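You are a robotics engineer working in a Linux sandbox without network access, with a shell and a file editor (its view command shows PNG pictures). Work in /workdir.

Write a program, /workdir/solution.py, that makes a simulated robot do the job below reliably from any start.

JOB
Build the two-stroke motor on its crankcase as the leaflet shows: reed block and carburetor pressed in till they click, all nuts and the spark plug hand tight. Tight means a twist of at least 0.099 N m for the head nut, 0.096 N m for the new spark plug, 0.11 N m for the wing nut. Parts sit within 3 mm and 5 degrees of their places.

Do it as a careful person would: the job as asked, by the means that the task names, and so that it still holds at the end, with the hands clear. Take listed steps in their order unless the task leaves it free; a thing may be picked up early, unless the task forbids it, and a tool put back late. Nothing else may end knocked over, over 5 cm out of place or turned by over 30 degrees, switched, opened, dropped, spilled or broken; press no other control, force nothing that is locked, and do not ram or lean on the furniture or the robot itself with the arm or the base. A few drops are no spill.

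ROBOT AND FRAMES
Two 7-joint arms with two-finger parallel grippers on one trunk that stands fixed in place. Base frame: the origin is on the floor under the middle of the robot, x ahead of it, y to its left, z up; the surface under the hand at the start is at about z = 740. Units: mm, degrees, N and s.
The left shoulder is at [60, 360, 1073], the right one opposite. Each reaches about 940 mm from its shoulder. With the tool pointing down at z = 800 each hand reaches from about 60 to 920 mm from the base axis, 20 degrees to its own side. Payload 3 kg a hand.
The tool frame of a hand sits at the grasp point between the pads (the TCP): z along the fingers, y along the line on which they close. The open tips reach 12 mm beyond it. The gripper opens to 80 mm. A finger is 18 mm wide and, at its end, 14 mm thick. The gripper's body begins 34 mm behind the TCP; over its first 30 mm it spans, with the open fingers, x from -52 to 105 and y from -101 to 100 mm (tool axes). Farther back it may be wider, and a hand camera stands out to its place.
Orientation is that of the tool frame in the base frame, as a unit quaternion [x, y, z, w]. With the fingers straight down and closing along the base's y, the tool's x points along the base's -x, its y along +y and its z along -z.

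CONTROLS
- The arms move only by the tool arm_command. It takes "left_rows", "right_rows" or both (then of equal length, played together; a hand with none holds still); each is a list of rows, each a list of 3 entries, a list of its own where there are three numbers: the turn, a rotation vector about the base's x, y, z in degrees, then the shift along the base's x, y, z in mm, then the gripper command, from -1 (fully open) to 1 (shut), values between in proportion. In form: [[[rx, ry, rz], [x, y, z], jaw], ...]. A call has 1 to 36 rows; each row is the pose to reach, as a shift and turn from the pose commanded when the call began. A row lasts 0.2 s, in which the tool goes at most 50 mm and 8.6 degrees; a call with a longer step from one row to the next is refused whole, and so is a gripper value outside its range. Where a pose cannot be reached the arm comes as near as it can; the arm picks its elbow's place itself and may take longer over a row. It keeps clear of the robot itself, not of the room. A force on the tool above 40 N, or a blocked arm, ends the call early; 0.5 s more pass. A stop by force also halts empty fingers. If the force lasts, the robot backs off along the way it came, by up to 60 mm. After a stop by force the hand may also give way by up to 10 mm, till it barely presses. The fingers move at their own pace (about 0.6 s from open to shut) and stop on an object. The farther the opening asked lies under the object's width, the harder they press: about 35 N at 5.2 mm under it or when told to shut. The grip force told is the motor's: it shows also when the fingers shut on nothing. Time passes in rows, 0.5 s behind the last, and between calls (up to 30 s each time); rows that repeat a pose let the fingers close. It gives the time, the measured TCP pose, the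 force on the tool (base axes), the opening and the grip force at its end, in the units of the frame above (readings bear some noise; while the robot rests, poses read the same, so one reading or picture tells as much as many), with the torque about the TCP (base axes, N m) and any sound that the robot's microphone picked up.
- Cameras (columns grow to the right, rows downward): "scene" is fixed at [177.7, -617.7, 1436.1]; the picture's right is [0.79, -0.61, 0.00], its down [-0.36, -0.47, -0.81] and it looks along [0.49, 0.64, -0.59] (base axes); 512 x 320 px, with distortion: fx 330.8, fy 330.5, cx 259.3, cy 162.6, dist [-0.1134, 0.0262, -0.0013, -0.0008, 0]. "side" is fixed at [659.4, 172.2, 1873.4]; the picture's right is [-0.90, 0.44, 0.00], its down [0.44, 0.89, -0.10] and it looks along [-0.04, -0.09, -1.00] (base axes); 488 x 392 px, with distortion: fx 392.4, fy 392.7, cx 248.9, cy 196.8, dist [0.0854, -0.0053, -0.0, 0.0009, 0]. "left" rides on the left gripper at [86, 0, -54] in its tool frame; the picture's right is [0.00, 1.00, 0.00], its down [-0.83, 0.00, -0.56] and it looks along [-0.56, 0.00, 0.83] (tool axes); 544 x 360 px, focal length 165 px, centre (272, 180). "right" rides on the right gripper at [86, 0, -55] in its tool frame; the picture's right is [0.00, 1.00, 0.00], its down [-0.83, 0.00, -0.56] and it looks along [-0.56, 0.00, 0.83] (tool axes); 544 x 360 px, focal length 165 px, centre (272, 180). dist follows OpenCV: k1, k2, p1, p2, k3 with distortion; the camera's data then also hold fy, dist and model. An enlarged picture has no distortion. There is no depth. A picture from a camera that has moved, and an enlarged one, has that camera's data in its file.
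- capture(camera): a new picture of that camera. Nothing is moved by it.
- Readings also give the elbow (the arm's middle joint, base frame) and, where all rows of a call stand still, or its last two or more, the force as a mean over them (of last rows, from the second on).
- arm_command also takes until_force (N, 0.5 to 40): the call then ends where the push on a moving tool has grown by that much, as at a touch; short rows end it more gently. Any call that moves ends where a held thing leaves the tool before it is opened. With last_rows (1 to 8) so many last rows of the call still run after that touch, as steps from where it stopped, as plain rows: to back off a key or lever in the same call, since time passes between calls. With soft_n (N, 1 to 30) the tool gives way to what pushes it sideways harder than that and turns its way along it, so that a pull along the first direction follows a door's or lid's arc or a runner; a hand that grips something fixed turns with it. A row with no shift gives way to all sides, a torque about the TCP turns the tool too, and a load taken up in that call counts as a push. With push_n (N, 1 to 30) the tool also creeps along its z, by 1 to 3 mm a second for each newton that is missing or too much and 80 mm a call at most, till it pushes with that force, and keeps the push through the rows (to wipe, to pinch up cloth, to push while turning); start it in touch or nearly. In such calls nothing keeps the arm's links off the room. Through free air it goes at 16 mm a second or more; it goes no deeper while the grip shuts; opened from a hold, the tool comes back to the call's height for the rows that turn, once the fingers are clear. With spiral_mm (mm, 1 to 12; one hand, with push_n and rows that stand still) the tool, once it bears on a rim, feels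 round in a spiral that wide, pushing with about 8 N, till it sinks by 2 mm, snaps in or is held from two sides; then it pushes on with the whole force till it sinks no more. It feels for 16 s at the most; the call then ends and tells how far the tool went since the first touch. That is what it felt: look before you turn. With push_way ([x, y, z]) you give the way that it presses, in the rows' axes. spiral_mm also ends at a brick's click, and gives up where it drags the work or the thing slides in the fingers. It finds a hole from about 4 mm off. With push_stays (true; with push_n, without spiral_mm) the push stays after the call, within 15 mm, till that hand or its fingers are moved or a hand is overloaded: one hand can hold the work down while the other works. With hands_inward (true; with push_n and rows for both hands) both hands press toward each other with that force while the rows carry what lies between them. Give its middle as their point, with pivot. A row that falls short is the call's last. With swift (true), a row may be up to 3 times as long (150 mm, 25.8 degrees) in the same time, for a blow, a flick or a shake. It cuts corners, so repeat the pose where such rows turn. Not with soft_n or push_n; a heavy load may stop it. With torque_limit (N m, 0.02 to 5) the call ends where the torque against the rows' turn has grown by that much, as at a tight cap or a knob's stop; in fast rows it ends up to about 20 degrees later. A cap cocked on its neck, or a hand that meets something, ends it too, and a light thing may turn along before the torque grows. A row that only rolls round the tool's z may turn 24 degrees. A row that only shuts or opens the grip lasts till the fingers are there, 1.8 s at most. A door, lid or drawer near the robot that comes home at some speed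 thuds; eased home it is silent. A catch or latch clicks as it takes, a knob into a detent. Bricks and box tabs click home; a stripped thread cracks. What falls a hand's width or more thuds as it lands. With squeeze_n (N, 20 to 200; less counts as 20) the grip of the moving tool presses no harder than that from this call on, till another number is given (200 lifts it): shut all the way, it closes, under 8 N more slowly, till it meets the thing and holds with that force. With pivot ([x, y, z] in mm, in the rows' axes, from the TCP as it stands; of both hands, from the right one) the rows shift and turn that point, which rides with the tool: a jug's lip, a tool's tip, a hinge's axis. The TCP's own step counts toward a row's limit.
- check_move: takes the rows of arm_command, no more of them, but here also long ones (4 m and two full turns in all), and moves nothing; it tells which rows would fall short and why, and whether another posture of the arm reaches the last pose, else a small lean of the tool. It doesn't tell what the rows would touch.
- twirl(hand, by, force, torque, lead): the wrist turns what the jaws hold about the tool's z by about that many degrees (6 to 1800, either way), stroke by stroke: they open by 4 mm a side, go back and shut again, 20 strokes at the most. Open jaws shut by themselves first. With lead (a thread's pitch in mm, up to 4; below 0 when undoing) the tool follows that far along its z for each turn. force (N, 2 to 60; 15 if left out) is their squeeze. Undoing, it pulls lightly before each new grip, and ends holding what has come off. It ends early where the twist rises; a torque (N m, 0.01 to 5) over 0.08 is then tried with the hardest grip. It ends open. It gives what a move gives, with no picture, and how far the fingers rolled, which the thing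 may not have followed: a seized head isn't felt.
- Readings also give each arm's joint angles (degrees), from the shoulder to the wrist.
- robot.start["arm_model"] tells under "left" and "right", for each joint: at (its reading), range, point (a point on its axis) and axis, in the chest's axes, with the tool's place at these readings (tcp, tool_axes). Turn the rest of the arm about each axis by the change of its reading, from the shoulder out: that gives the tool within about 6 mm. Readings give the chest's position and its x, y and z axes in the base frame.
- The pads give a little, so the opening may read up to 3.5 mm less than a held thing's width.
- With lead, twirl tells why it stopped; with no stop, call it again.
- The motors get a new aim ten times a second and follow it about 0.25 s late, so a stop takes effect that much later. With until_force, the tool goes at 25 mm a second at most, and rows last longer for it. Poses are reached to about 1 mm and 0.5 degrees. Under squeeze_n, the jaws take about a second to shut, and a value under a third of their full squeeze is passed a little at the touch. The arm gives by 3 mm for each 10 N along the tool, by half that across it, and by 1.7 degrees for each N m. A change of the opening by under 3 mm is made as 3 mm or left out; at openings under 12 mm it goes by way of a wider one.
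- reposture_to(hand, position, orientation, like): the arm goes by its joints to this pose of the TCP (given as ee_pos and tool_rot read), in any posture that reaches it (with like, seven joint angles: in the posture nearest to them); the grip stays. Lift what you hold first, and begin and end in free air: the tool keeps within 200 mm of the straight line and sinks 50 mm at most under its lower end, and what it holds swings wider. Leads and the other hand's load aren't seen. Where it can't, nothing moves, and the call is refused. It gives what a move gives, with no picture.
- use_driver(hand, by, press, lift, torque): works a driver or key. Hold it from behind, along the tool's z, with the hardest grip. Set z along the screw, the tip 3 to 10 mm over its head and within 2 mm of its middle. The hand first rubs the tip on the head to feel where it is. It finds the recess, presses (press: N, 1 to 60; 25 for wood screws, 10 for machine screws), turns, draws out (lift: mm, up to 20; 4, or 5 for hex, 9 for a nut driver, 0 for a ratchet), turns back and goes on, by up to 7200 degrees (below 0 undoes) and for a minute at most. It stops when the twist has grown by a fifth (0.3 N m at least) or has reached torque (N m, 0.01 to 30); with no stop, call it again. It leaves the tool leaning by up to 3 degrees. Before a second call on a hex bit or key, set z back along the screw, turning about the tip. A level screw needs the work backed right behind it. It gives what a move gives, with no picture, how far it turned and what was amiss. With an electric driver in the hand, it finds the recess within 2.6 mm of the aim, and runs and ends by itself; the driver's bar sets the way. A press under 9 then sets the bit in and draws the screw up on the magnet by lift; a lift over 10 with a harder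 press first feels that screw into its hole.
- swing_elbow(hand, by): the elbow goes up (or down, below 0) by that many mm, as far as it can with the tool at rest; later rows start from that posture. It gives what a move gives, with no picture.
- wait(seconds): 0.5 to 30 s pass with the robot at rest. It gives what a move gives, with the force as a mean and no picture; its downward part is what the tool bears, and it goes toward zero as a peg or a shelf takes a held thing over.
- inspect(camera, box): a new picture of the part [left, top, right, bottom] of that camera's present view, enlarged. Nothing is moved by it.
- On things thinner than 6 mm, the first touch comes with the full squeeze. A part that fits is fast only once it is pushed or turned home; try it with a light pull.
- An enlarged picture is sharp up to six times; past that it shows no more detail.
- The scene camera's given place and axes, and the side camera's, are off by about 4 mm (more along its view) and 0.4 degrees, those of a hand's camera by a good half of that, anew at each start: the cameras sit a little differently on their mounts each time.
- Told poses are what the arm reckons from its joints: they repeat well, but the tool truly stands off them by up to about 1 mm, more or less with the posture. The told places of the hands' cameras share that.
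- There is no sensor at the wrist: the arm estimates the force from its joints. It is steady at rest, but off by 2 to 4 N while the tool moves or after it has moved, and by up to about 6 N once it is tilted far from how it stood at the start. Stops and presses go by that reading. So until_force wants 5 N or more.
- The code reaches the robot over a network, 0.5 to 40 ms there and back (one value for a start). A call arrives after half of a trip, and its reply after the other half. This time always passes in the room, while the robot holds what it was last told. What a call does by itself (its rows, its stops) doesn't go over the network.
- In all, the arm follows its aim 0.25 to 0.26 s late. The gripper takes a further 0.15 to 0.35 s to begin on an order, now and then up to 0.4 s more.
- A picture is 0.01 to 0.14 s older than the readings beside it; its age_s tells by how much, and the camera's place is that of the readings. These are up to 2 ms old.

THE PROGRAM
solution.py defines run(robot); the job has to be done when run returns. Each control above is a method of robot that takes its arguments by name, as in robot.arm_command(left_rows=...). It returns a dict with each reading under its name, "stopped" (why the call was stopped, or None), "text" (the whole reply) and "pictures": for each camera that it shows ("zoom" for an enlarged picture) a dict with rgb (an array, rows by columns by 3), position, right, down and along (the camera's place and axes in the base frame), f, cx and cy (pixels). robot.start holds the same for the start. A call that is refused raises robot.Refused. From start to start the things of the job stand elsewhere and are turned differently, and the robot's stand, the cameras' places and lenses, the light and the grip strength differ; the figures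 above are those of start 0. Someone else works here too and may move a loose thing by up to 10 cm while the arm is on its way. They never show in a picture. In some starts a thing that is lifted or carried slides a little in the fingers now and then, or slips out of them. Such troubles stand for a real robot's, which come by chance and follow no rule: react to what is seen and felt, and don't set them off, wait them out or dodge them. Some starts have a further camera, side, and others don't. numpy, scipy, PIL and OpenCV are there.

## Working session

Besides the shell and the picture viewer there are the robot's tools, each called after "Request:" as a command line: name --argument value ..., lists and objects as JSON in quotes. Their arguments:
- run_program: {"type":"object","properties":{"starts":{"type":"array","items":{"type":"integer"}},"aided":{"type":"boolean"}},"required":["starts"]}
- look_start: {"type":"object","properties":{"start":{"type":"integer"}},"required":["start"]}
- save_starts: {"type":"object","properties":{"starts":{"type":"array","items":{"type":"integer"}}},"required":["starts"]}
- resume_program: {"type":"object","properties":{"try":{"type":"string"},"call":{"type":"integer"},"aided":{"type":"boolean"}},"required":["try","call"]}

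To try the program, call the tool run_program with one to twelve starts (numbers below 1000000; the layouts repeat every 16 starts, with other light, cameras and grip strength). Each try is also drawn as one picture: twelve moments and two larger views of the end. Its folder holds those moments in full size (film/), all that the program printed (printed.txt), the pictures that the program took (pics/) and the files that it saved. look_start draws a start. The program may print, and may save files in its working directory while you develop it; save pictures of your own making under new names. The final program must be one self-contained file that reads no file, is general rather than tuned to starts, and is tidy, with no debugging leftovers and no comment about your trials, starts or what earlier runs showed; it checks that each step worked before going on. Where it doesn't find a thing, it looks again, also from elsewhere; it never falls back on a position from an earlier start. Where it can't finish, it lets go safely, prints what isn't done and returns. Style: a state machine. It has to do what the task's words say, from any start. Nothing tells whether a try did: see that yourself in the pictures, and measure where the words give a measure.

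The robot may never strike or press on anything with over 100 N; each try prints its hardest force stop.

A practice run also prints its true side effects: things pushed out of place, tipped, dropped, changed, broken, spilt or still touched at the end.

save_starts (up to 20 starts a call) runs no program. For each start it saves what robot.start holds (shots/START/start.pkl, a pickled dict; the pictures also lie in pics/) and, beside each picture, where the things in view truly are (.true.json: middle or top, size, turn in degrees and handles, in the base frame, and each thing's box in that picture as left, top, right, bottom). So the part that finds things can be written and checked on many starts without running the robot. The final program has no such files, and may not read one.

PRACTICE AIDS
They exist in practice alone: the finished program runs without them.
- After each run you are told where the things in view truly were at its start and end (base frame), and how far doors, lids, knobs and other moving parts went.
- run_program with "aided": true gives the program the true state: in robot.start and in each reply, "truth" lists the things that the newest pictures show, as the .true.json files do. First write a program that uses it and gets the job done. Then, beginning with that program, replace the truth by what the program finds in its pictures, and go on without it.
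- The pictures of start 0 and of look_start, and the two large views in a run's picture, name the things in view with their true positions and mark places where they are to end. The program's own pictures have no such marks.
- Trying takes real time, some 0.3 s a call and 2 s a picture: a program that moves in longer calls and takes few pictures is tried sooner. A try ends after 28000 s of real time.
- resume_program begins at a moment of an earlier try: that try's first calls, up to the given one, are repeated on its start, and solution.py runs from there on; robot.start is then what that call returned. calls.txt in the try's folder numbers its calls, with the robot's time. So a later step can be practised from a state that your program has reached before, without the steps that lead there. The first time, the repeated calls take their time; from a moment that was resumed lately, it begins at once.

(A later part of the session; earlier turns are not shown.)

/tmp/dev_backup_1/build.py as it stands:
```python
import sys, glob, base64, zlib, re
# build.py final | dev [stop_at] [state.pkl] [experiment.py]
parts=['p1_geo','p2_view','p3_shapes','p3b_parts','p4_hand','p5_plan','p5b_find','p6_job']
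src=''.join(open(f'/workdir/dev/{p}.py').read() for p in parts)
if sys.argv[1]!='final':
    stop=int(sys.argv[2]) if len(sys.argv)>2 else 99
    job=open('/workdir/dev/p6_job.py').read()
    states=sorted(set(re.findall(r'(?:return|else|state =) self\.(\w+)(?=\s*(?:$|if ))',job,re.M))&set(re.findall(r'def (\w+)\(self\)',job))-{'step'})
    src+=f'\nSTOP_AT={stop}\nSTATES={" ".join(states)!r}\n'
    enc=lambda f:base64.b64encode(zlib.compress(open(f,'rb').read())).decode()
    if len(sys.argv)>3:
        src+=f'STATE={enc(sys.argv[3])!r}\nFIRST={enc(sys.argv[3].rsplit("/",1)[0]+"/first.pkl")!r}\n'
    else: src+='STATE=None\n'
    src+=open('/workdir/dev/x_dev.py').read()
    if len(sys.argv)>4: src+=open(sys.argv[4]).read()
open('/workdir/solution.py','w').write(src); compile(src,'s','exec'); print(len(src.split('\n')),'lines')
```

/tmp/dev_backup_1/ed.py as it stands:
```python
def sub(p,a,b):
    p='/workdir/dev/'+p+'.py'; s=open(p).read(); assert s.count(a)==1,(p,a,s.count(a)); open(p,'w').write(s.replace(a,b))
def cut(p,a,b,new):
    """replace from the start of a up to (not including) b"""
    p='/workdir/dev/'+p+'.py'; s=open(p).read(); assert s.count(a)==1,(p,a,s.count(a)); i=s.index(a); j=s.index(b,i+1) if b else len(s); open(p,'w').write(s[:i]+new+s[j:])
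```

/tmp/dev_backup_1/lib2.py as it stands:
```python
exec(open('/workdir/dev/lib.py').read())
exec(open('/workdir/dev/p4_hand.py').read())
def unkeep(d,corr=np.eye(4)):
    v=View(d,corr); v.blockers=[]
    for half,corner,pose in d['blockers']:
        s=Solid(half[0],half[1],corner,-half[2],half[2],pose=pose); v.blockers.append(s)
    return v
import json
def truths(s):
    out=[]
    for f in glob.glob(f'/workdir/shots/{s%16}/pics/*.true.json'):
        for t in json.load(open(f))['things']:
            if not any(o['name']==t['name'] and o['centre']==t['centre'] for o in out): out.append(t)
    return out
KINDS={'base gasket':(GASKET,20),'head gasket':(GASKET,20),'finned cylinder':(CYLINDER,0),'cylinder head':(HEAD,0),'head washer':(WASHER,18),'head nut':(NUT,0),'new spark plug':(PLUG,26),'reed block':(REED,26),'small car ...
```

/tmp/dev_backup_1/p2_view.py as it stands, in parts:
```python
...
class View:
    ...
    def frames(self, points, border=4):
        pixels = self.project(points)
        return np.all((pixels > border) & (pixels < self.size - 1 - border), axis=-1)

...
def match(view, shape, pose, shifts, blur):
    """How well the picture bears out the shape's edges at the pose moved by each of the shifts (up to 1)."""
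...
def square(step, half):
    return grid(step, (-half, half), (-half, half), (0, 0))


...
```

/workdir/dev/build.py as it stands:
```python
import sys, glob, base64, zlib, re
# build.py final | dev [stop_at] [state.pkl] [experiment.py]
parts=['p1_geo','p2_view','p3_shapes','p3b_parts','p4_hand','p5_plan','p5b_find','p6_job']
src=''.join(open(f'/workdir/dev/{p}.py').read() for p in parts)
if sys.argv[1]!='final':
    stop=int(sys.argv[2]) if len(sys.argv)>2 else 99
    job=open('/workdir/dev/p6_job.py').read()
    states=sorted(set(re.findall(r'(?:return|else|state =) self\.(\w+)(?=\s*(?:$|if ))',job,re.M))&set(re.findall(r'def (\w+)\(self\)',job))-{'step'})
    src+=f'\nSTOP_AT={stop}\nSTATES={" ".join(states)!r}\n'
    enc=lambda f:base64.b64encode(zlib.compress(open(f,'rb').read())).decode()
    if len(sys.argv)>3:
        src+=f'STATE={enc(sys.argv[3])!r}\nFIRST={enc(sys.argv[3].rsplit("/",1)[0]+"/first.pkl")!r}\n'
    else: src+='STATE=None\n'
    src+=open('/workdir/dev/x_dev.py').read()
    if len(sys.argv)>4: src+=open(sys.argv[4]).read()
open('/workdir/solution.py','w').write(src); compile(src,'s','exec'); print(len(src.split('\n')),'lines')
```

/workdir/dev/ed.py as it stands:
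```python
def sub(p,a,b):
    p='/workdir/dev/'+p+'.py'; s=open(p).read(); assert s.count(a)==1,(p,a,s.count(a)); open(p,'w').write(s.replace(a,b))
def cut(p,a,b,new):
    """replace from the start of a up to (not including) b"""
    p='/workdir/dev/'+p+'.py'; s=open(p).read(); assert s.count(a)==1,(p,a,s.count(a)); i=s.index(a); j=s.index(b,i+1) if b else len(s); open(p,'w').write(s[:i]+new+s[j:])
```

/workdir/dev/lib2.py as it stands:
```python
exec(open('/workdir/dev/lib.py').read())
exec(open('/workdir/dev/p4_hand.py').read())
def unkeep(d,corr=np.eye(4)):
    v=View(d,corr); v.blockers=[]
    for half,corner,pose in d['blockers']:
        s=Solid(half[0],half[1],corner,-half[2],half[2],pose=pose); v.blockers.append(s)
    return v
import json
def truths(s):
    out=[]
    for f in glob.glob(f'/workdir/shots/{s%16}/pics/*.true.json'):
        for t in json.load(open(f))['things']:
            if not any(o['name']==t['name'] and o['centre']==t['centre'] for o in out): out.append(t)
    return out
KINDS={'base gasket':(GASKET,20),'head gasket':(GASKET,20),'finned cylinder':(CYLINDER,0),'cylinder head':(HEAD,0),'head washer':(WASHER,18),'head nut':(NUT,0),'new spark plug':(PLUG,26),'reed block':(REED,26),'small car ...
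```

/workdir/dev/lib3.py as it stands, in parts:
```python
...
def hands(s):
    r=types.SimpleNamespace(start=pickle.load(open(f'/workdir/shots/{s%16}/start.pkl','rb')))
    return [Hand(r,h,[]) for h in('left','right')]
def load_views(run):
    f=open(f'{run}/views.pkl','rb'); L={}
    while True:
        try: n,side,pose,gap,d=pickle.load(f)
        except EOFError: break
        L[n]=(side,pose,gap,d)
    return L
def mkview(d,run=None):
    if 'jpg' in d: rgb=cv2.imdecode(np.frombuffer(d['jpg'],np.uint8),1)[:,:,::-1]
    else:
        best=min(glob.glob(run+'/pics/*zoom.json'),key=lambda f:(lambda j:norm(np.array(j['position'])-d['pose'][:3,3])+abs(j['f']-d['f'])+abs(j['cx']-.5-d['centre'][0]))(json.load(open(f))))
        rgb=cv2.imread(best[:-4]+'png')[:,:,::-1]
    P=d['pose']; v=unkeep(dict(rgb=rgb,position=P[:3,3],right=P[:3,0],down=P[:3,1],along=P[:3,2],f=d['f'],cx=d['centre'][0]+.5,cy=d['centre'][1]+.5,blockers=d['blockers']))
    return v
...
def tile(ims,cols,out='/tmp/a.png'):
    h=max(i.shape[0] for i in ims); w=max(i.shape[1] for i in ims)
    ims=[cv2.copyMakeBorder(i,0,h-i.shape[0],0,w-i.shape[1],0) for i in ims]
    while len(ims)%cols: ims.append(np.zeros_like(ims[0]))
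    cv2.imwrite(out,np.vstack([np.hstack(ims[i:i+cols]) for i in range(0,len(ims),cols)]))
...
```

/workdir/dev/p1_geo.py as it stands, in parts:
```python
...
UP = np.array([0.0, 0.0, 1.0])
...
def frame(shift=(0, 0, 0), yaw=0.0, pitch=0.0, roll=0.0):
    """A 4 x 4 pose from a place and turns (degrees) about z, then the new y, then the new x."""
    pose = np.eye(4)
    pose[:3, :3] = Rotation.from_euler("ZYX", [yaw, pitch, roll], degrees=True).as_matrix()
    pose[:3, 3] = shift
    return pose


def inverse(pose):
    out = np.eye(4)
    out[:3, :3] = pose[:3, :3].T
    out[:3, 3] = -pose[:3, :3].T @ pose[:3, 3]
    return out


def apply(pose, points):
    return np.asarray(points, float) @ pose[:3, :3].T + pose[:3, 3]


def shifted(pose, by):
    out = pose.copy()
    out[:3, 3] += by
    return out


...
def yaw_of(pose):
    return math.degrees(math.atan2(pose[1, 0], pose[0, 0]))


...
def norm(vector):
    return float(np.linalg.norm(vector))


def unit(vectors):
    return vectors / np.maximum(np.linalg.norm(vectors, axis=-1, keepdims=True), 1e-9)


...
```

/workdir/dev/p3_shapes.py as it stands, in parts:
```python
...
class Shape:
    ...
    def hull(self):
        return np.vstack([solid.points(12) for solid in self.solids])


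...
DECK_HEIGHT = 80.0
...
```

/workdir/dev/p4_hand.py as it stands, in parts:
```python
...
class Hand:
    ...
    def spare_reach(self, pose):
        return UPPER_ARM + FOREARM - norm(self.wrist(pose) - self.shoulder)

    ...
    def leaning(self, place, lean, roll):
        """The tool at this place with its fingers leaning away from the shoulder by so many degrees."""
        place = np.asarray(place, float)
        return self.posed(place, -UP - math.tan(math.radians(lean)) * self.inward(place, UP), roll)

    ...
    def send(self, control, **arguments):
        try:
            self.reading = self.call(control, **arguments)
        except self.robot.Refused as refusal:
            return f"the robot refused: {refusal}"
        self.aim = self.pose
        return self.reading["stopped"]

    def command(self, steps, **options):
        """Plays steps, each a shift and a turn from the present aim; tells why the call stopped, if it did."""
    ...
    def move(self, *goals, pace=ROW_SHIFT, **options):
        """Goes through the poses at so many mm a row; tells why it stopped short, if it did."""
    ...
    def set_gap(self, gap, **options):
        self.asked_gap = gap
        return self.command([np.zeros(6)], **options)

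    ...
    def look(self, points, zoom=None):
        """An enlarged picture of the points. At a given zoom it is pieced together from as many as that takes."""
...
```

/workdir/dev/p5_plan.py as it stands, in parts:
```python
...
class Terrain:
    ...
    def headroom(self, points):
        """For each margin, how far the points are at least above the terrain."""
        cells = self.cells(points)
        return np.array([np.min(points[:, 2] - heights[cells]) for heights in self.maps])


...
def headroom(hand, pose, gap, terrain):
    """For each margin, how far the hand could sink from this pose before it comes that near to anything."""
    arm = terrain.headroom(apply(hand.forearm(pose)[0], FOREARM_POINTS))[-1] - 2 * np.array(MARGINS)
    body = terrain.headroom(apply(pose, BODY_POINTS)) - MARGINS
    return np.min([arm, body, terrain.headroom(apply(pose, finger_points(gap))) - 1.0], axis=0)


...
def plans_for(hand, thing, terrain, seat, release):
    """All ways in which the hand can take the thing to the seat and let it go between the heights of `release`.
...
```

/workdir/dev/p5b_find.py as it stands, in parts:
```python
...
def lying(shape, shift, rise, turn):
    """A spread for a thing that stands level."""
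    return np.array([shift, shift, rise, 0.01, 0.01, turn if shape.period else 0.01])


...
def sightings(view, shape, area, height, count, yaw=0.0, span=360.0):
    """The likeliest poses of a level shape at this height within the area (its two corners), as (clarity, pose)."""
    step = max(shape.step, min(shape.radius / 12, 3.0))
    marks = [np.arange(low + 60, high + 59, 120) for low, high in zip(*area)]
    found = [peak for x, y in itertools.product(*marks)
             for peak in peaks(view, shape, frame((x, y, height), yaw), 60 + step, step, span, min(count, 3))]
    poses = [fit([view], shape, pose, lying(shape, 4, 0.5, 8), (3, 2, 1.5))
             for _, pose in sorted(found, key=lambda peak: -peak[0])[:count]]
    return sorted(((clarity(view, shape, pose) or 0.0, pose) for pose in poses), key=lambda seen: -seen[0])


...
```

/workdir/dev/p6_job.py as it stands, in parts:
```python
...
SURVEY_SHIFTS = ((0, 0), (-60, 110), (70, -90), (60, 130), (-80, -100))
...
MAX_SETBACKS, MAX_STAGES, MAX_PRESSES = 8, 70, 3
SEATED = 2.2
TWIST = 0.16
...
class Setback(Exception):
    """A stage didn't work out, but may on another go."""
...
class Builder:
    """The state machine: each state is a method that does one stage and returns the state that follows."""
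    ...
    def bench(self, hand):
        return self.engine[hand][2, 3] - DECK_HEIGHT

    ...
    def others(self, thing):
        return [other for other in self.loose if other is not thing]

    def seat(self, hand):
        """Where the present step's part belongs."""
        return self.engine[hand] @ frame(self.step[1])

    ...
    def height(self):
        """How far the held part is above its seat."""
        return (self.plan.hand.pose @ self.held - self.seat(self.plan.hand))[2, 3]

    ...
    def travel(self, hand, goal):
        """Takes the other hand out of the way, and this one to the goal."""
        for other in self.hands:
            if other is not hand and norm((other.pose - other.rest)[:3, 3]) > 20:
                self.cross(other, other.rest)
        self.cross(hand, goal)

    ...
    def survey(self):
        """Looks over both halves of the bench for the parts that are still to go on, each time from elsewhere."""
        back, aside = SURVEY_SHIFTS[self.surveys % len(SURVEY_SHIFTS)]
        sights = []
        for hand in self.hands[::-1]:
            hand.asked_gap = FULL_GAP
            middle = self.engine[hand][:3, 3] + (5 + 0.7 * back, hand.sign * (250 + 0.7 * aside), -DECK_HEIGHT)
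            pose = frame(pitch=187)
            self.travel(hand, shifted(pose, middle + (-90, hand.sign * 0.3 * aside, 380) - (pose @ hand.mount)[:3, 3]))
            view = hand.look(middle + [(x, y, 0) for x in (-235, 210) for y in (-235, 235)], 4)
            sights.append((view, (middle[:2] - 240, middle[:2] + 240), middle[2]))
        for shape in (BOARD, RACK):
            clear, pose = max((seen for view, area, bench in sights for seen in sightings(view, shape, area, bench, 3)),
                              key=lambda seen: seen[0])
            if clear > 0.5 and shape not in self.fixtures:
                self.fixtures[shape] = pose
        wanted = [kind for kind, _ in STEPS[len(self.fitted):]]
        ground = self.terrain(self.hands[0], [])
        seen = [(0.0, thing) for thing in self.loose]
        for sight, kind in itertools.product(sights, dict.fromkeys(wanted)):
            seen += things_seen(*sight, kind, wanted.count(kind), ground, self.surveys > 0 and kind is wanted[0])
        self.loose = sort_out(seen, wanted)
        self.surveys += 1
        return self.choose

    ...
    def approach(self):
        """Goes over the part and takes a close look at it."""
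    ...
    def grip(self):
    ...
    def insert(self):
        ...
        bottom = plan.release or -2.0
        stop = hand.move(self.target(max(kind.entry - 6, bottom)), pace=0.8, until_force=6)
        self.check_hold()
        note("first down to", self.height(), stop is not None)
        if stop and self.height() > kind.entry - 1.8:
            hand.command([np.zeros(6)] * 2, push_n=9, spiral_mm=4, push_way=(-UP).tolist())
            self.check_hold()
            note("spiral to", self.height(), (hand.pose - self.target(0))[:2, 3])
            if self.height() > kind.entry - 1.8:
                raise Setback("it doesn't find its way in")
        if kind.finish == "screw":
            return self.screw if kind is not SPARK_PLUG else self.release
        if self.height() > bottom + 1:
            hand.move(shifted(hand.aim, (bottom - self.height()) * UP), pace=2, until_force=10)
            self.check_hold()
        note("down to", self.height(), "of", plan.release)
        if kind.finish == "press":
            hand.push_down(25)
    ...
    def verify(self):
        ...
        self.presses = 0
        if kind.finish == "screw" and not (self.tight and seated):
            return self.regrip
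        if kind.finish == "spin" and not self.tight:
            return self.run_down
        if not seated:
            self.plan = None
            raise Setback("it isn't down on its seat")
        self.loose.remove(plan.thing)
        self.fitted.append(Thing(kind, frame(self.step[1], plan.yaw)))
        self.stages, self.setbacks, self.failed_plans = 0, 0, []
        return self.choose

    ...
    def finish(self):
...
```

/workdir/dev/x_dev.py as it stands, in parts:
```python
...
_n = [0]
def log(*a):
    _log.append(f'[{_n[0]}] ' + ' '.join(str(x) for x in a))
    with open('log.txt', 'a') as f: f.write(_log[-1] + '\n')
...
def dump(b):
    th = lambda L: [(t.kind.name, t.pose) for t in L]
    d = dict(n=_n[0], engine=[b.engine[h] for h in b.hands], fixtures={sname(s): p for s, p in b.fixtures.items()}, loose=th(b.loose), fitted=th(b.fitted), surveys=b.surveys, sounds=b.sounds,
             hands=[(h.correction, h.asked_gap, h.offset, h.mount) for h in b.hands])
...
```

```bash
cd /workdir; cat > /tmp/e.py <<'E'
exec(open('/workdir/dev/ed.py').read())
sub('p5b_find','lying(shape, 4, 0.5, 8), (3, 2, 1.5))','lying(shape, 4, 0.02, 8), (3, 2, 1.5))')
sub('p6_job','''                self.fixtures[shape] = pose
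''','''                self.fixtures[shape] = frame((*pose[:2, 3], min(map(self.bench, self.hands))), yaw_of(pose))
''')
sub('p6_job','SEATED = 2.2','SEATED = 2.6')
sub('p6_job','''            if self.height() > kind.entry - 1.8:
                raise Setback("it doesn't find its way in")''','''            if self.height() > kind.entry - 1.8 and not hand.move(shifted(hand.aim, 8 * UP), pace=1, until_force=9):
                raise Setback("it doesn't find its way in")''')
sub('p6_job','''        self.loose.remove(plan.thing)
        self.fitted.append''','''        self.engine[hand] = shifted(self.engine[hand], 0.4 * (pose - self.seat(hand))[2, 3] * UP)
        self.loose.remove(plan.thing)
        self.fitted.append''')
E
python /tmp/e.py; cat > dev/e2.py <<'E'

def full_truth(self):
    t=self.hands[0].robot.truth or []
    return t
def drop_all(self):
    dump(self)
    rng=np.random.default_rng(1)
    order=['head nut']*4+['wing nut','spark plug','reed block','carburetor','base gasket','head gasket','washer','washer','filter cover','filter dish','pleated filter','cylinder head','cylinder']
    done=[]; h0=self.hands[0]; E=self.engine[h0]; bench=self.bench(h0); R=[]
    for name in order:
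        thing=next((t for t in self.loose if t.kind.name==name and t not in done),None)
        if thing is None: continue
        done.append(thing)
        try:
            terrain=self.terrain(h0,self.others(thing))
            plans=[p for h in self.hands for p in plans_for(h,thing,terrain,thing.pose,(0,0))]
            if not plans: log('no plan',name); continue
            self.plan=plan=min(plans,key=lambda p:p.cost); hand=plan.hand
            if self.approach()!=self.grip:
                self.plan=plan=min((p for h in self.hands for p in plans_for(h,thing,terrain,thing.pose,(0,0))),key=lambda p:p.cost); hand=plan.hand; self.approach()
            self.grip()
            mid=0.5*(thing.pose[:3,3]+E[:3,3]); mid[2]=bench
            spots=[np.array([x,y,bench]) for x in range(560,800,15) for y in range(-400,420,15)]
            spots.sort(key=lambda s:norm(s-mid))
            patch=square(8,thing.kind.shape.radius+22)+UP
            s=next(s for s in spots if terrain.headroom(s+patch)[-1]>0 and hand.spare_reach(shifted(hand.pose,s+(0,0,210)-hand.pose[:3,3]))>5)
            goal=shifted(hand.pose,s+(0,0,210)-hand.pose[:3,3])
            v=unit((E[:3,3]-thing.pose[:3,3])*(1,1,0))
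            self.travel(hand,shifted(goal,-25*v))
            hand.asked_gap=80; hand.command([np.r_[v*12*k,0,0,0] for k in range(1,6)]); self.held=None
            hand.send('wait',seconds=2)
            view=hand.look([s+d for d in square(90,90)])
            T=[x for x in hand.robot.truth if name.split()[-1] in x['name']]
            x=min(T,key=lambda x:norm(np.array(x['centre'])-s)) if T else None
            log('DROP',name,s.round(),x and (x['name'],x['centre'],x['yaw'],x['tilt'],x['foot_top_z']))
            if x and x['centre'][2]>700:
                c=np.array(x['centre'],float); thing.pose=frame((c[0],c[1],bench-thing.kind.shape.hull[:,2].min()),x['yaw']); ns=[]
                for roll in (0,-120):
                    self.travel(hand,hand.leaning(c+(0,0,85),0,roll))
                    hand.look([c+d for d in square(max(25,thing.kind.shape.radius+30),55)]+[c+(25,25,0),c-(25,25,0)]); ns.append(_n[0])
                R.append((name,x,ns))
        except (Setback,StopIteration) as why:
            log('failed',name,why); self.held=None; self.plan.hand.set_gap(80); self.plan.hand.move(shifted(self.plan.hand.pose,50*UP))
    pickle.dump(R,open('drops.pkl','wb'))
    self.plan=None; self.held=None
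    for k in (1,2):
        back, aside = SURVEY_SHIFTS[k]
        for hand in self.hands[::-1]:
            middle = self.engine[hand][:3, 3] + (5 + 0.7 * back, hand.sign * (250 + 0.7 * aside), -DECK_HEIGHT) if k==1 else self.engine[hand][:3, 3] + (-40, hand.sign*170, -DECK_HEIGHT)
            pose = frame(pitch=187)
            self.travel(hand, shifted(pose, middle + (-90, 0, 380) - (pose @ hand.mount)[:3, 3]))
            hand.look(middle + [(x, y, 0) for x in (-235, 210) for y in (-235, 235)], 4); log('SURVEYVIEW',hand.side,middle)
    self.finish(); dump(self)
    import resource; log('RSS',resource.getrusage(resource.RUSAGE_SELF).ru_maxrss)
Builder.choose=drop_all
E
sed -i 's/^    if len(sys.argv)>3:$/    if len(sys.argv)>3 and sys.argv[3]!="-":/' dev/build.py; python dev/build.py dev 99 - dev/e2.py
```

```text
1872 lines
```

Request:
run_program --starts '[0,1,3,4,7]' --aided true

```text
start 0: the program ran to its end; ended at 576 s after 354 calls; force stops 0; side effects: none; picture: runs/047_start0/film.png
truly, at the start (base frame, mm): base gasket middle [676.0, 365.0, 761.0], turned -98.0 degrees; finned cylinder middle [785.0, 240.0, 766.0], turned -101.0 degrees; head gasket middle [659.0, 246.0, 761.0], turned -98.0 degrees; cylinder head middle [776.0, 393.0, 754.0], turned -99.0 degrees; head washer middle [607.0, 390.0, 760.0], turned -98.0 degrees; head washer middle [599.0, 340.0, 760.0], turned -98.0 degrees; head washer middle [592.0, 291.0, 760.0], turned -98.0 degrees; head washer middle [585.0, 241.0, 760.0], turned -98.0 degrees; filter dish middle [754.0, -153.0, 745.0], turned -104.0 degrees; pleated filter middle [804.0, -238.0, 754.0], turned -108.0 degrees; filter cover middle [721.0, -350.0, 745.0], turned -101.0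 degrees; head nut middle [603.0, -137.0, 746.0], turned -53.0 degrees; head nut middle [674.0, -187.0, 746.0], turned -42.0 degrees; head nut middle [648.0, -97.0, 746.0], turned -31.0 degrees; head nut middle [614.0, -288.0, 746.0], turned -33.0 degrees; new spark plug middle [929.0, -164.0, 789.0], turned -106.0 degrees
truly, at the end (base frame, mm): base gasket middle [587.0, -170.0, 741.0], turned -98.0 degrees; finned cylinder middle [843.0, 231.0, 766.0], turned -104.0 degrees; head gasket middle [588.0, -174.0, 742.0], turned -98.0 degrees; cylinder head middle [777.0, 393.0, 754.0], turned -99.0 degrees; head washer middle [607.0, 390.0, 760.0], turned -98.0 degrees; head washer middle [588.0, 159.0, 742.0], turned -98.0 degrees; filter dish middle [560.0, -20.0, 745.0], turned -104.0 degrees; pleated filter middle [769.0, -136.0, 754.0], turned -111.0 degrees; filter cover middle [658.0, -206.0, 745.0], turned -98.0 degrees; head nut middle [632.0, 33.0, 746.0], turned -53.0 degrees; head nut middle [680.0, -121.0, 746.0], turned -42.0 degrees; head nut middle [631.0, -20.0, 746.0], turned -31.0 degrees; head nut middle [604.0, -88.0, 746.0], turned -33.0 degrees; new spark plug middle [802.0, -210.0, 748.0], turned -57.0 degrees; reed block middle [728.0, -242.0, 760.0], turned -106.0 degrees; small carburetor middle [569.0, -299.0, 755.0], turned -98.0 degrees

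start 1: the program ran to its end; ended at 594 s after 368 calls; force stops 0; side effects: none; picture: runs/047_start1/film.png
truly, at the start (base frame, mm): base gasket middle [705.0, 419.0, 761.0], turned -103.0 degrees; finned cylinder middle [850.0, 202.0, 766.0], turned -77.0 degrees; head gasket middle [677.0, 302.0, 761.0], turned -103.0 degrees; cylinder head middle [827.0, 397.0, 754.0], turned -112.0 degrees; head washer middle [638.0, 451.0, 760.0], turned -103.0 degrees; head washer middle [627.0, 402.0, 760.0], turned -103.0 degrees; head washer middle [615.0, 353.0, 760.0], turned -103.0 degrees; head washer middle [603.0, 305.0, 760.0], turned -103.0 degrees; filter dish middle [741.0, -142.0, 745.0], turned -113.0 degrees; pleated filter middle [722.0, -227.0, 754.0], turned -108.0 degrees; filter cover middle [839.0, -366.0, 745.0], turned -90.0 degrees; head nut middle [640.0, -98.0, 746.0], turned -73.0 degrees; head nut middle [563.0, -69.0, 746.0], turned -38.0 degrees; head nut middle [592.0, -224.0, 746.0], turned -38.0 degrees; head nut middle [660.0, -201.0, 746.0], turned -43.0 degrees; new spark plug middle [844.0, -137.0, 789.0], turned -73.0 degrees
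truly, at the end (base frame, mm): base gasket middle [589.0, 157.0, 741.0], turned -105.0 degrees; finned cylinder middle [640.0, -267.0, 778.0], turned 12.0 degrees; head gasket middle [588.0, 160.0, 742.0], turned -104.0 degrees; cylinder head middle [828.0, 397.0, 754.0], turned -111.0 degrees; head washer middle [638.0, 451.0, 760.0], turned -103.0 degrees; head washer middle [627.0, 402.0, 760.0], turned -103.0 degrees; head washer middle [740.0, 204.0, 742.0], turned -104.0 degrees; filter dish middle [605.0, 79.0, 745.0], turned -113.0 degrees; pleated filter middle [739.0, -131.0, 754.0], turned -108.0 degrees; filter cover middle [644.0, -146.0, 755.0], turned -34.0 degrees; head nut middle [630.0, -66.0, 746.0], turned -73.0 degrees; head nut middle [627.0, 0.0, 746.0], turned -7.0 degrees; head nut middle [615.0, -126.0, 746.0], turned -38.0 degrees; head nut middle [664.0, -113.0, 746.0], turned -43.0 degrees; new spark plug middle [655.0, 6.0, 748.0], turned 23.0 degrees; reed block middle [714.0, -324.0, 755.0], turned -53.0 degrees

start 3: the program ran to its end; ended at 567 s after 352 calls; force stops 0; side effects: none; picture: runs/047_start3/film.png
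truly, at the start (base frame, mm): base gasket middle [692.0, 394.0, 761.0], turned -88.0 degrees; finned cylinder middle [800.0, 249.0, 766.0], turned -72.0 degrees; head gasket middle [696.0, 274.0, 761.0], turned -88.0 degrees; cylinder head middle [802.0, 382.0, 754.0], turned -129.0 degrees; head washer middle [620.0, 407.0, 760.0], turned -88.0 degrees; head washer middle [622.0, 357.0, 760.0], turned -88.0 degrees; head washer middle [623.0, 307.0, 760.0], turned -88.0 degrees; head washer middle [625.0, 257.0, 760.0], turned -88.0 degrees; filter dish middle [739.0, -141.0, 745.0], turned -73.0 degrees; pleated filter middle [740.0, -252.0, 754.0], turned -102.0 degrees; filter cover middle [719.0, -332.0, 745.0], turned -85.0 degrees; head nut middle [563.0, -111.0, 746.0], turned -100.0 degrees; head nut middle [578.0, -179.0, 746.0], turned -60.0 degrees; head nut middle [667.0, -229.0, 746.0], turned -50.0 degrees; head nut middle [602.0, -251.0, 746.0], turned -34.0 degrees; new spark plug middle [885.0, -161.0, 789.0], turned -98.0 degrees
truly, at the end (base frame, mm): base gasket middle [606.0, -217.0, 741.0], turned -89.0 degrees; finned cylinder middle [796.0, 235.0, 766.0], turned -69.0 degrees; head gasket middle [619.0, -217.0, 743.0], turned -88.0 degrees; cylinder head middle [804.0, 382.0, 754.0], turned -129.0 degrees; head washer middle [620.0, 407.0, 760.0], turned -88.0 degrees; head washer middle [622.0, 357.0, 760.0], turned -88.0 degrees; head washer middle [630.0, 137.0, 742.0], turned -88.0 degrees; head washer middle [630.0, 175.0, 742.0], turned -88.0 degrees; filter dish middle [739.0, -148.0, 745.0], turned -68.0 degrees; pleated filter middle [651.0, -196.0, 756.0], turned -102.0 degrees; filter cover middle [726.0, -336.0, 745.0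], turned -83.0 degrees; head nut middle [633.0, -11.0, 746.0], turned -156.0 degrees; head nut middle [634.0, -55.0, 746.0], turned -59.0 degrees; head nut middle [663.0, -118.0, 746.0], turned -50.0 degrees; head nut middle [615.0, -124.0, 746.0], turned -34.0 degrees; new spark plug middle [607.0, 50.0, 748.0], turned -150.0 degrees

start 4: the program ran to its end; ended at 578 s after 351 calls; force stops 0; side effects: ts carb on the floor; picture: runs/047_start4/film.png
truly, at the start (base frame, mm): base gasket middle [713.0, 404.0, 761.0], turned -91.0 degrees; finned cylinder middle [809.0, 272.0, 766.0], turned -95.0 degrees; head gasket middle [711.0, 284.0, 761.0], turned -91.0 degrees; cylinder head middle [829.0, 413.0, 754.0], turned -75.0 degrees; head washer middle [641.0, 420.0, 760.0], turned -91.0 degrees; head washer middle [640.0, 370.0, 760.0], turned -91.0 degrees; head washer middle [640.0, 320.0, 760.0], turned -91.0 degrees; head washer middle [639.0, 270.0, 760.0], turned -91.0 degrees; filter dish middle [728.0, -165.0, 745.0], turned -89.0 degrees; pleated filter middle [715.0, -236.0, 754.0], turned -81.0 degrees; filter cover middle [748.0, -352.0, 745.0], turned -77.0 degrees; head nut middle [609.0, -23.0, 746.0], turned -65.0 degrees; head nut middle [602.0, -147.0, 746.0], turned -108.0 degrees; head nut middle [552.0, -158.0, 746.0], turned -61.0 degrees; head nut middle [582.0, -297.0, 746.0], turned -66.0 degrees; new spark plug middle [911.0, -184.0, 789.0], turned -111.0 degrees
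truly, at the end (base frame, mm): base gasket middle [589.0, 143.0, 741.0], turned -91.0 degrees; finned cylinder middle [809.0, 272.0, 766.0], turned -95.0 degrees; head gasket middle [588.0, 156.0, 742.0], turned -91.0 degrees; cylinder head middle [838.0, 410.0, 754.0], turned -75.0 degrees; head washer middle [641.0, 420.0, 760.0], turned -91.0 degrees; head washer middle [640.0, 320.0, 760.0], turned -91.0 degrees; head washer middle [631.0, 173.0, 742.0], turned -91.0 degrees; filter dish middle [739.0, -148.0, 745.0], turned -89.0 degrees; pleated filter middle [724.0, -247.0, 754.0], turned -81.0 degrees; filter cover middle [589.0, -143.0, 761.0], turned -51.0 degrees; head nut middle [628.0, 27.0, 746.0], turned -65.0 degrees; head nut middle [626.0, -49.0, 746.0], turned -108.0 degrees; head nut middle [568.0, -47.0, 746.0], turned -61.0 degrees; head nut middle [662.0, -118.0, 746.0], turned -66.0 degrees; new spark plug middle [775.0, -57.0, 754.0], turned 179.0 degrees; reed block middle [569.0, -112.0, 755.0], turned -107.0 degrees

start 7: the program ran to its end; ended at 568 s after 360 calls; force stops 0; side effects: none; picture: runs/047_start7/film.png
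truly, at the start (base frame, mm): base gasket middle [655.0, 407.0, 761.0], turned -77.0 degrees; finned cylinder middle [816.0, 241.0, 766.0], turned -103.0 degrees; head gasket middle [682.0, 290.0, 761.0], turned -77.0 degrees; cylinder head middle [844.0, 400.0, 754.0], turned -117.0 degrees; head washer middle [582.0, 405.0, 760.0], turned -77.0 degrees; head washer middle [593.0, 357.0, 760.0], turned -77.0 degrees; head washer middle [604.0, 308.0, 760.0], turned -77.0 degrees; head washer middle [616.0, 259.0, 760.0], turned -77.0 degrees; filter dish middle [849.0, -83.0, 745.0], turned -81.0 degrees; pleated filter middle [740.0, -201.0, 754.0], turned -73.0 degrees; filter cover middle [743.0, -376.0, 745.0], turned -80.0 degrees; head nut middle [621.0, -161.0, 746.0], turned -63.0 degrees; head nut middle [610.0, -213.0, 746.0], turned -86.0 degrees; head nut middle [701.0, -109.0, 746.0], turned -49.0 degrees; head nut middle [652.0, -283.0, 746.0], turned -65.0 degrees; new spark plug middle [879.0, -197.0, 789.0], turned -100.0 degrees
truly, at the end (base frame, mm): base gasket middle [588.0, 129.0, 741.0], turned -77.0 degrees; finned cylinder middle [816.0, 241.0, 766.0], turned -103.0 degrees; head gasket middle [588.0, 133.0, 742.0], turned -77.0 degrees; cylinder head middle [845.0, 401.0, 754.0], turned -115.0 degrees; head washer middle [582.0, 405.0, 760.0], turned -77.0 degrees; head washer middle [593.0, 357.0, 760.0], turned -77.0 degrees; head washer middle [635.0, 170.0, 742.0], turned -77.0 degrees; head washer middle [630.0, 128.0, 742.0], turned -77.0 degrees; filter dish middle [571.0, -8.0, 745.0], turned -81.0 degrees; pleated filter middle [740.0, -187.0, 754.0], turned -73.0 degrees; filter cover middle [639.0, -255.0, 745.0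], turned 30.0 degrees; head nut middle [628.0, -53.0, 746.0], turned -63.0 degrees; head nut middle [606.0, -98.0, 746.0], turned -86.0 degrees; head nut middle [637.0, 4.0, 746.0], turned -49.0 degrees; head nut middle [650.0, -117.0, 746.0], turned -65.0 degrees; new spark plug middle [751.0, -102.0, 748.0], turned 45.0 degrees
```

```bash
cd /workdir; grep -h -E "DROP|failed|no plan|RSS|Trace" runs/047*/log.txt | sed -E 's/^\[[0-9]+\] //' | sort | cut -c1-130 | sed -E 's/DROP [a-z ]+\[/[/; s/ +/ /g'
```

```text
[ 590. -175. 740.] ('base gasket', [587.0, -170.0, 741.0], -98.0, 0, [740.0, 742.0])
[ 605. -220. 741.] ('base gasket', [606.0, -217.0, 741.0], -89.0, 0, [740.0, 742.0])
[590. 125. 740.] ('base gasket', [588.0, 129.0, 741.0], -77.0, 0, [740.0, 742.0])
[590. 140. 740.] ('base gasket', [589.0, 143.0, 741.0], -91.0, 0, [740.0, 742.0])
[590. 155. 740.] ('base gasket', [589.0, 157.0, 741.0], -105.0, 0, [740.0, 742.0])
[ 575. -130. 740.] None
[ 620. -205. 740.] None
[ 635. -205. 740.] None
[ 635. -205. 741.] None
[ 710. -250. 740.] None
[ 590. -130. 740.] ('filter cover', [589.0, -143.0, 761.0], -51.0, 40, [735.0, 787.0])
[ 635. -205. 740.] ('filter cover', [653.0, -181.0, 760.0], -33.0, 36, [734.0, 787.0])
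[ 650. -205. 740.] ('filter cover', [639.0, -255.0, 745.0], 30.0, 180, [740.0, 750.0])
[ 665. -205. 740.] ('filter cover', [658.0, -206.0, 745.0], -98.0, 0, [740.0, 750.0])
[ 740. -145. 740.] ('filter dish', [739.0, -148.0, 745.0], -89.0, 0, [740.0, 751.0])
[ 740. -145. 741.] ('filter dish', [739.0, -148.0, 745.0], -68.0, 0, [740.0, 751.0])
[560. 5. 740.] ('filter dish', [571.0, -8.0, 745.0], -81.0, 0, [740.0, 751.0])
[560. -10. 740.] ('filter dish', [560.0, -20.0, 745.0], -104.0, 0, [740.0, 751.0])
[605. 80. 740.] ('filter dish', [605.0, 79.0, 745.0], -113.0, 0, [740.0, 751.0])
[ 590. -175. 740.] ('head gasket', [588.0, -174.0, 742.0], -98.0, 0, [742.0, 743.0])
[ 620. -220. 741.] ('head gasket', [619.0, -217.0, 742.0], -88.0, 0, [742.0, 743.0])
[590. 125. 740.] ('base gasket', [588.0, 129.0, 741.0], -77.0, 0, [740.0, 742.0])
[590. 140. 740.] ('base gasket', [589.0, 143.0, 741.0], -91.0, 0, [740.0, 742.0])
[590. 155. 740.] ('base gasket', [589.0, 157.0, 741.0], -105.0, 0, [740.0, 742.0])
[ 605. -100. 740.] ('head nut', [606.0, -98.0, 746.0], -86.0, 0, [740.0, 752.0])
[ 620. -115. 740.] ('head nut', [615.0, -126.0, 746.0], -38.0, 0, [740.0, 752.0])
[ 620. -115. 741.] ('head nut', [615.0, -124.0, 746.0], -34.0, 0, [740.0, 752.0])
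[ 650. -115. 740.] ('head nut', [650.0, -117.0, 746.0], -65.0, 0, [740.0, 752.0])
[ 665. -115. 740.] ('head nut', [662.0, -118.0, 746.0], -66.0, 0, [740.0, 752.0])
[ 665. -115. 740.] ('head nut', [664.0, -113.0, 746.0], -43.0, 0, [740.0, 752.0])
[ 665. -115. 741.] ('head nut', [663.0, -118.0, 746.0], -50.0, 0, [740.0, 752.0])
[ 680. -115. 740.] ('head nut', [680.0, -121.0, 746.0], -42.0, 0, [740.0, 752.0])
[575. -40. 740.] ('head nut', [568.0, -47.0, 746.0], -61.0, 0, [740.0, 752.0])
[605. -85. 740.] ('head nut', [604.0, -88.0, 746.0], -33.0, 0, [740.0, 752.0])
[635. 5. 740.] ('head nut', [627.0, 0.0, 746.0], -7.0, 0, [740.0, 752.0])
[635. 5. 740.] ('head nut', [637.0, 4.0, 746.0], -49.0, 0, [740.0, 752.0])
[635. 35. 740.] ('head nut', [628.0, 27.0, 746.0], -65.0, 0, [740.0, 752.0])
[635. 35. 740.] ('head nut', [632.0, 33.0, 746.0], -53.0, 0, [740.0, 752.0])
[635. -10. 740.] ('head nut', [631.0, -20.0, 746.0], -31.0, 0, [740.0, 752.0])
[635. -10. 741.] ('head nut', [633.0, -11.0, 746.0], -156.0, 0, [740.0, 752.0])
[635. -40. 740.] ('head nut', [626.0, -49.0, 746.0], -108.0, 0, [740.0, 752.0])
[635. -40. 740.] ('head nut', [628.0, -53.0, 746.0], -63.0, 0, [740.0, 752.0])
[635. -55. 740.] ('head nut', [630.0, -66.0, 746.0], -73.0, 0, [740.0, 752.0])
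[635. -55. 741.] ('head nut', [634.0, -55.0, 746.0], -59.0, 0, [740.0, 752.0])
[ 650. -190. 741.] ('pleated filter', [651.0, -196.0, 756.0], -102.0, 6, [740.0, 773.0])
[ 725. -235. 740.] ('pleated filter', [724.0, -247.0, 754.0], -81.0, 0, [740.0, 768.0])
[ 740. -130. 740.] ('pleated filter', [739.0, -131.0, 754.0], -108.0, 0, [740.0, 768.0])
[ 740. -175. 740.] ('pleated filter', [740.0, -187.0, 754.0], -73.0, 0, [740.0, 768.0])
[ 770. -130. 740.] ('pleated filter', [769.0, -136.0, 754.0], -111.0, 0, [740.0, 768.0])
[ 590. -115. 740.] None
[ 635. -190. 740.] None
[ 650. -190. 740.] None
[ 665. -205. 741.] None
[ 725. -235. 740.] None
[ 740. -220. 740.] ('new spark plug', [802.0, -210.0, 748.0], -57.0, 90, [740.0, 756.0])
[ 785. -115. 740.] ('new spark plug', [751.0, -102.0, 748.0], 45.0, 90, [736.0, 760.0])
[ 785. -115. 740.] ('new spark plug', [775.0, -57.0, 754.0], 179.0, 90, [742.0, 766.0])
[635. 35. 741.] ('new spark plug', [607.0, 50.0, 748.0], -150.0, 90, [736.0, 760.0])
[635. 50. 740.] ('new spark plug', [655.0, 6.0, 748.0], 23.0, 90, [736.0, 760.0])
[590. 155. 740.] ('head washer', [588.0, 159.0, 742.0], -98.0, 0, [740.0, 744.0])
[635. 125. 740.] ('head washer', [630.0, 128.0, 742.0], -77.0, 0, [740.0, 744.0])
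[635. 125. 740.] ('head washer', [632.0, 129.0, 742.0], -91.0, 0, [740.0, 744.0])
[635. 125. 741.] ('head washer', [630.0, 137.0, 742.0], -88.0, 0, [740.0, 744.0])
[635. 140. 740.] ('head washer', [635.0, 140.0, 742.0], -98.0, 0, [740.0, 744.0])
[635. 170. 740.] ('head washer', [631.0, 173.0, 742.0], -91.0, 0, [740.0, 744.0])
[635. 170. 740.] ('head washer', [635.0, 170.0, 742.0], -77.0, 0, [740.0, 744.0])
[635. 170. 741.] ('head washer', [630.0, 175.0, 742.0], -88.0, 0, [740.0, 744.0])
[650. 200. 740.] ('head washer', [638.0, 172.0, 742.0], -22.0, 180, [740.0, 744.0])
[740. 200. 740.] ('head washer', [740.0, 204.0, 742.0], -104.0, 0, [740.0, 744.0])
[ 650. -190. 740.] ('head nut', [615.0, -126.0, 746.0], -38.0, 0, [740.0, 752.0])
[ 665. -175. 741.] ('head nut', [663.0, -118.0, 746.0], -50.0, 0, [740.0, 752.0])
[ 680. -175. 740.] ('head nut', [680.0, -121.0, 746.0], -42.0, 0, [740.0, 752.0])
[ 710. -130. 740.] ('head nut', [650.0, -117.0, 746.0], -65.0, 0, [740.0, 752.0])
RSS 380940
RSS 380964
RSS 388656
RSS 388864
RSS 388896
failed cylinder 
failed cylinder 
failed cylinder 
failed cylinder head 
failed cylinder head 
failed cylinder head 
failed cylinder head 
failed cylinder head 
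failed cylinder the arm fell short
failed cylinder the cylinder isn't where it was
failed filter cover stopped in row 5 (right hand): the force on the tool changed by as much as was asked; the commanded pose now l
failed wing nut it isn't between the fingers
```

```bash
cd /workdir; cat > /tmp/a.py <<'E'
exec(open('/workdir/dev/lib3.py').read())
ims=[]
for nm in ('wing nut','reed block','carburetor','spark plug'):
  for s in (0,1,3,4,7):
    run=f'/workdir/runs/047_start{s}'; L=load_views(run)
    ns=[int(re.match(r'\[(\d+)',l)[1]) for l in open(run+'/log.txt') if 'DROP '+nm in l]
    if not ns: ims.append(np.zeros((200,300,3),np.uint8)); continue
    v=mkview(L[ns[0]][3]); im=v.rgb[::-1,::-1,::-1].astype(np.uint8).copy()
    ims.append(cv2.resize(im,(380,252)))
tile(ims,5)
E
python /tmp/a.py
```

```text
(no output)
```

View /tmp/a.png

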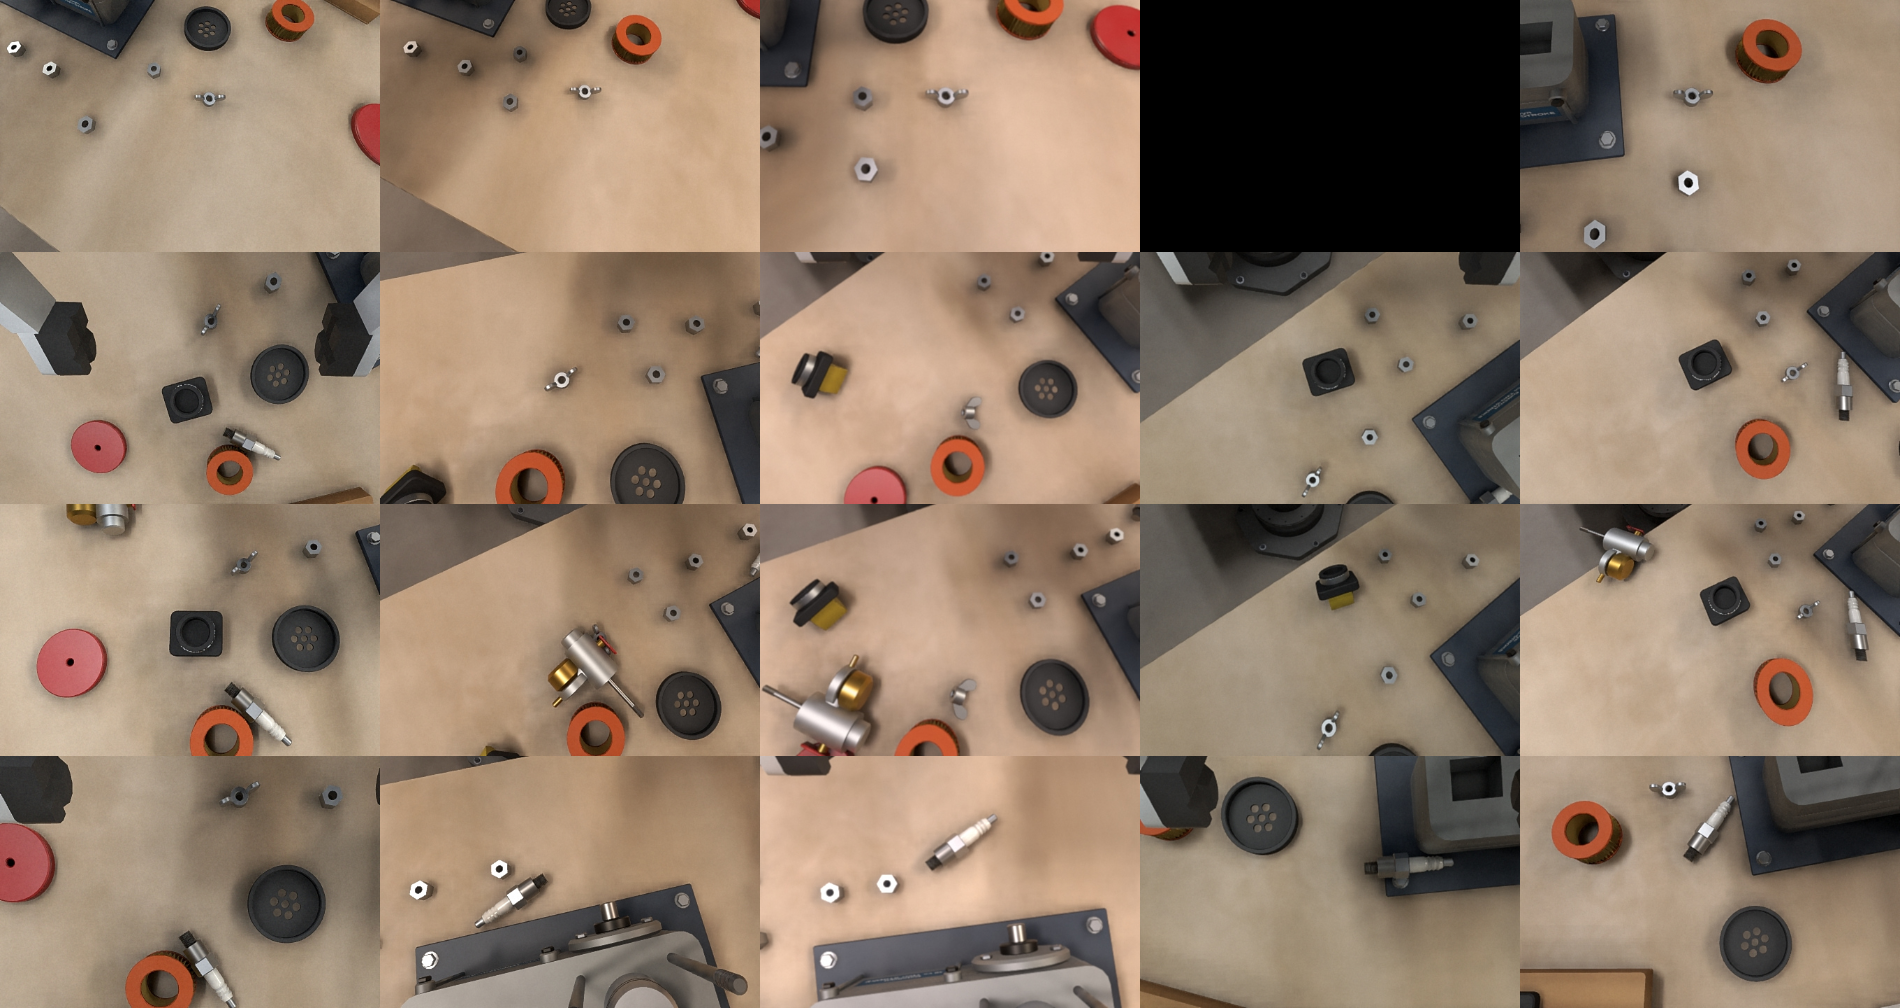

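```bash
cd /workdir; cat > /tmp/a.py <<'E'
exec(open('/workdir/dev/lib3.py').read())
ims=[]
for s,c in ((1,(714,-324,755)),(4,(569,-112,755))):
    run=f'/workdir/runs/047_start{s}'; L=load_views(run)
    n0=[int(re.match(r'\[(\d+)',l)[1]) for l in open(run+'/log.txt') if 'DROP reed' in l][0]
    C=[]
    for n,(side,pose,gap,d) in L.items():
        if n<n0: continue
        P=d['pose']; loc=apply(inverse(P),c); px=d['centre']+d['f']*loc[:2]/loc[2]
        if loc[2]<30: continue
        v=mkview(d)
        if not v.frames(np.array([c],float),25*d['f']/loc[2])[0]: continue
        C.append((d['f']/loc[2],n,px,v))
    C.sort(key=lambda x:-x[0])
    for sc,n,px,v in C[:5]:
        im=cv2.getRectSubPix(v.rgb.astype(np.uint8),(int(80*sc),int(80*sc)),tuple(map(float,px)))[::-1,::-1,::-1]
        im=cv2.resize(im,(360,360),interpolation=cv2.INTER_CUBIC); im=np.clip(255*(im/255.)**0.6,0,255).astype(np.uint8)
        cv2.putText(im,f'{s} {n} {sc:.1f}',(5,20),0,0.6,(0,0,255),2); ims.append(im)
    while len(ims)%5: ims.append(np.zeros((360,360,3),np.uint8))
tile(ims,5)
E
python /tmp/a.py
```

```text
(no output)
```

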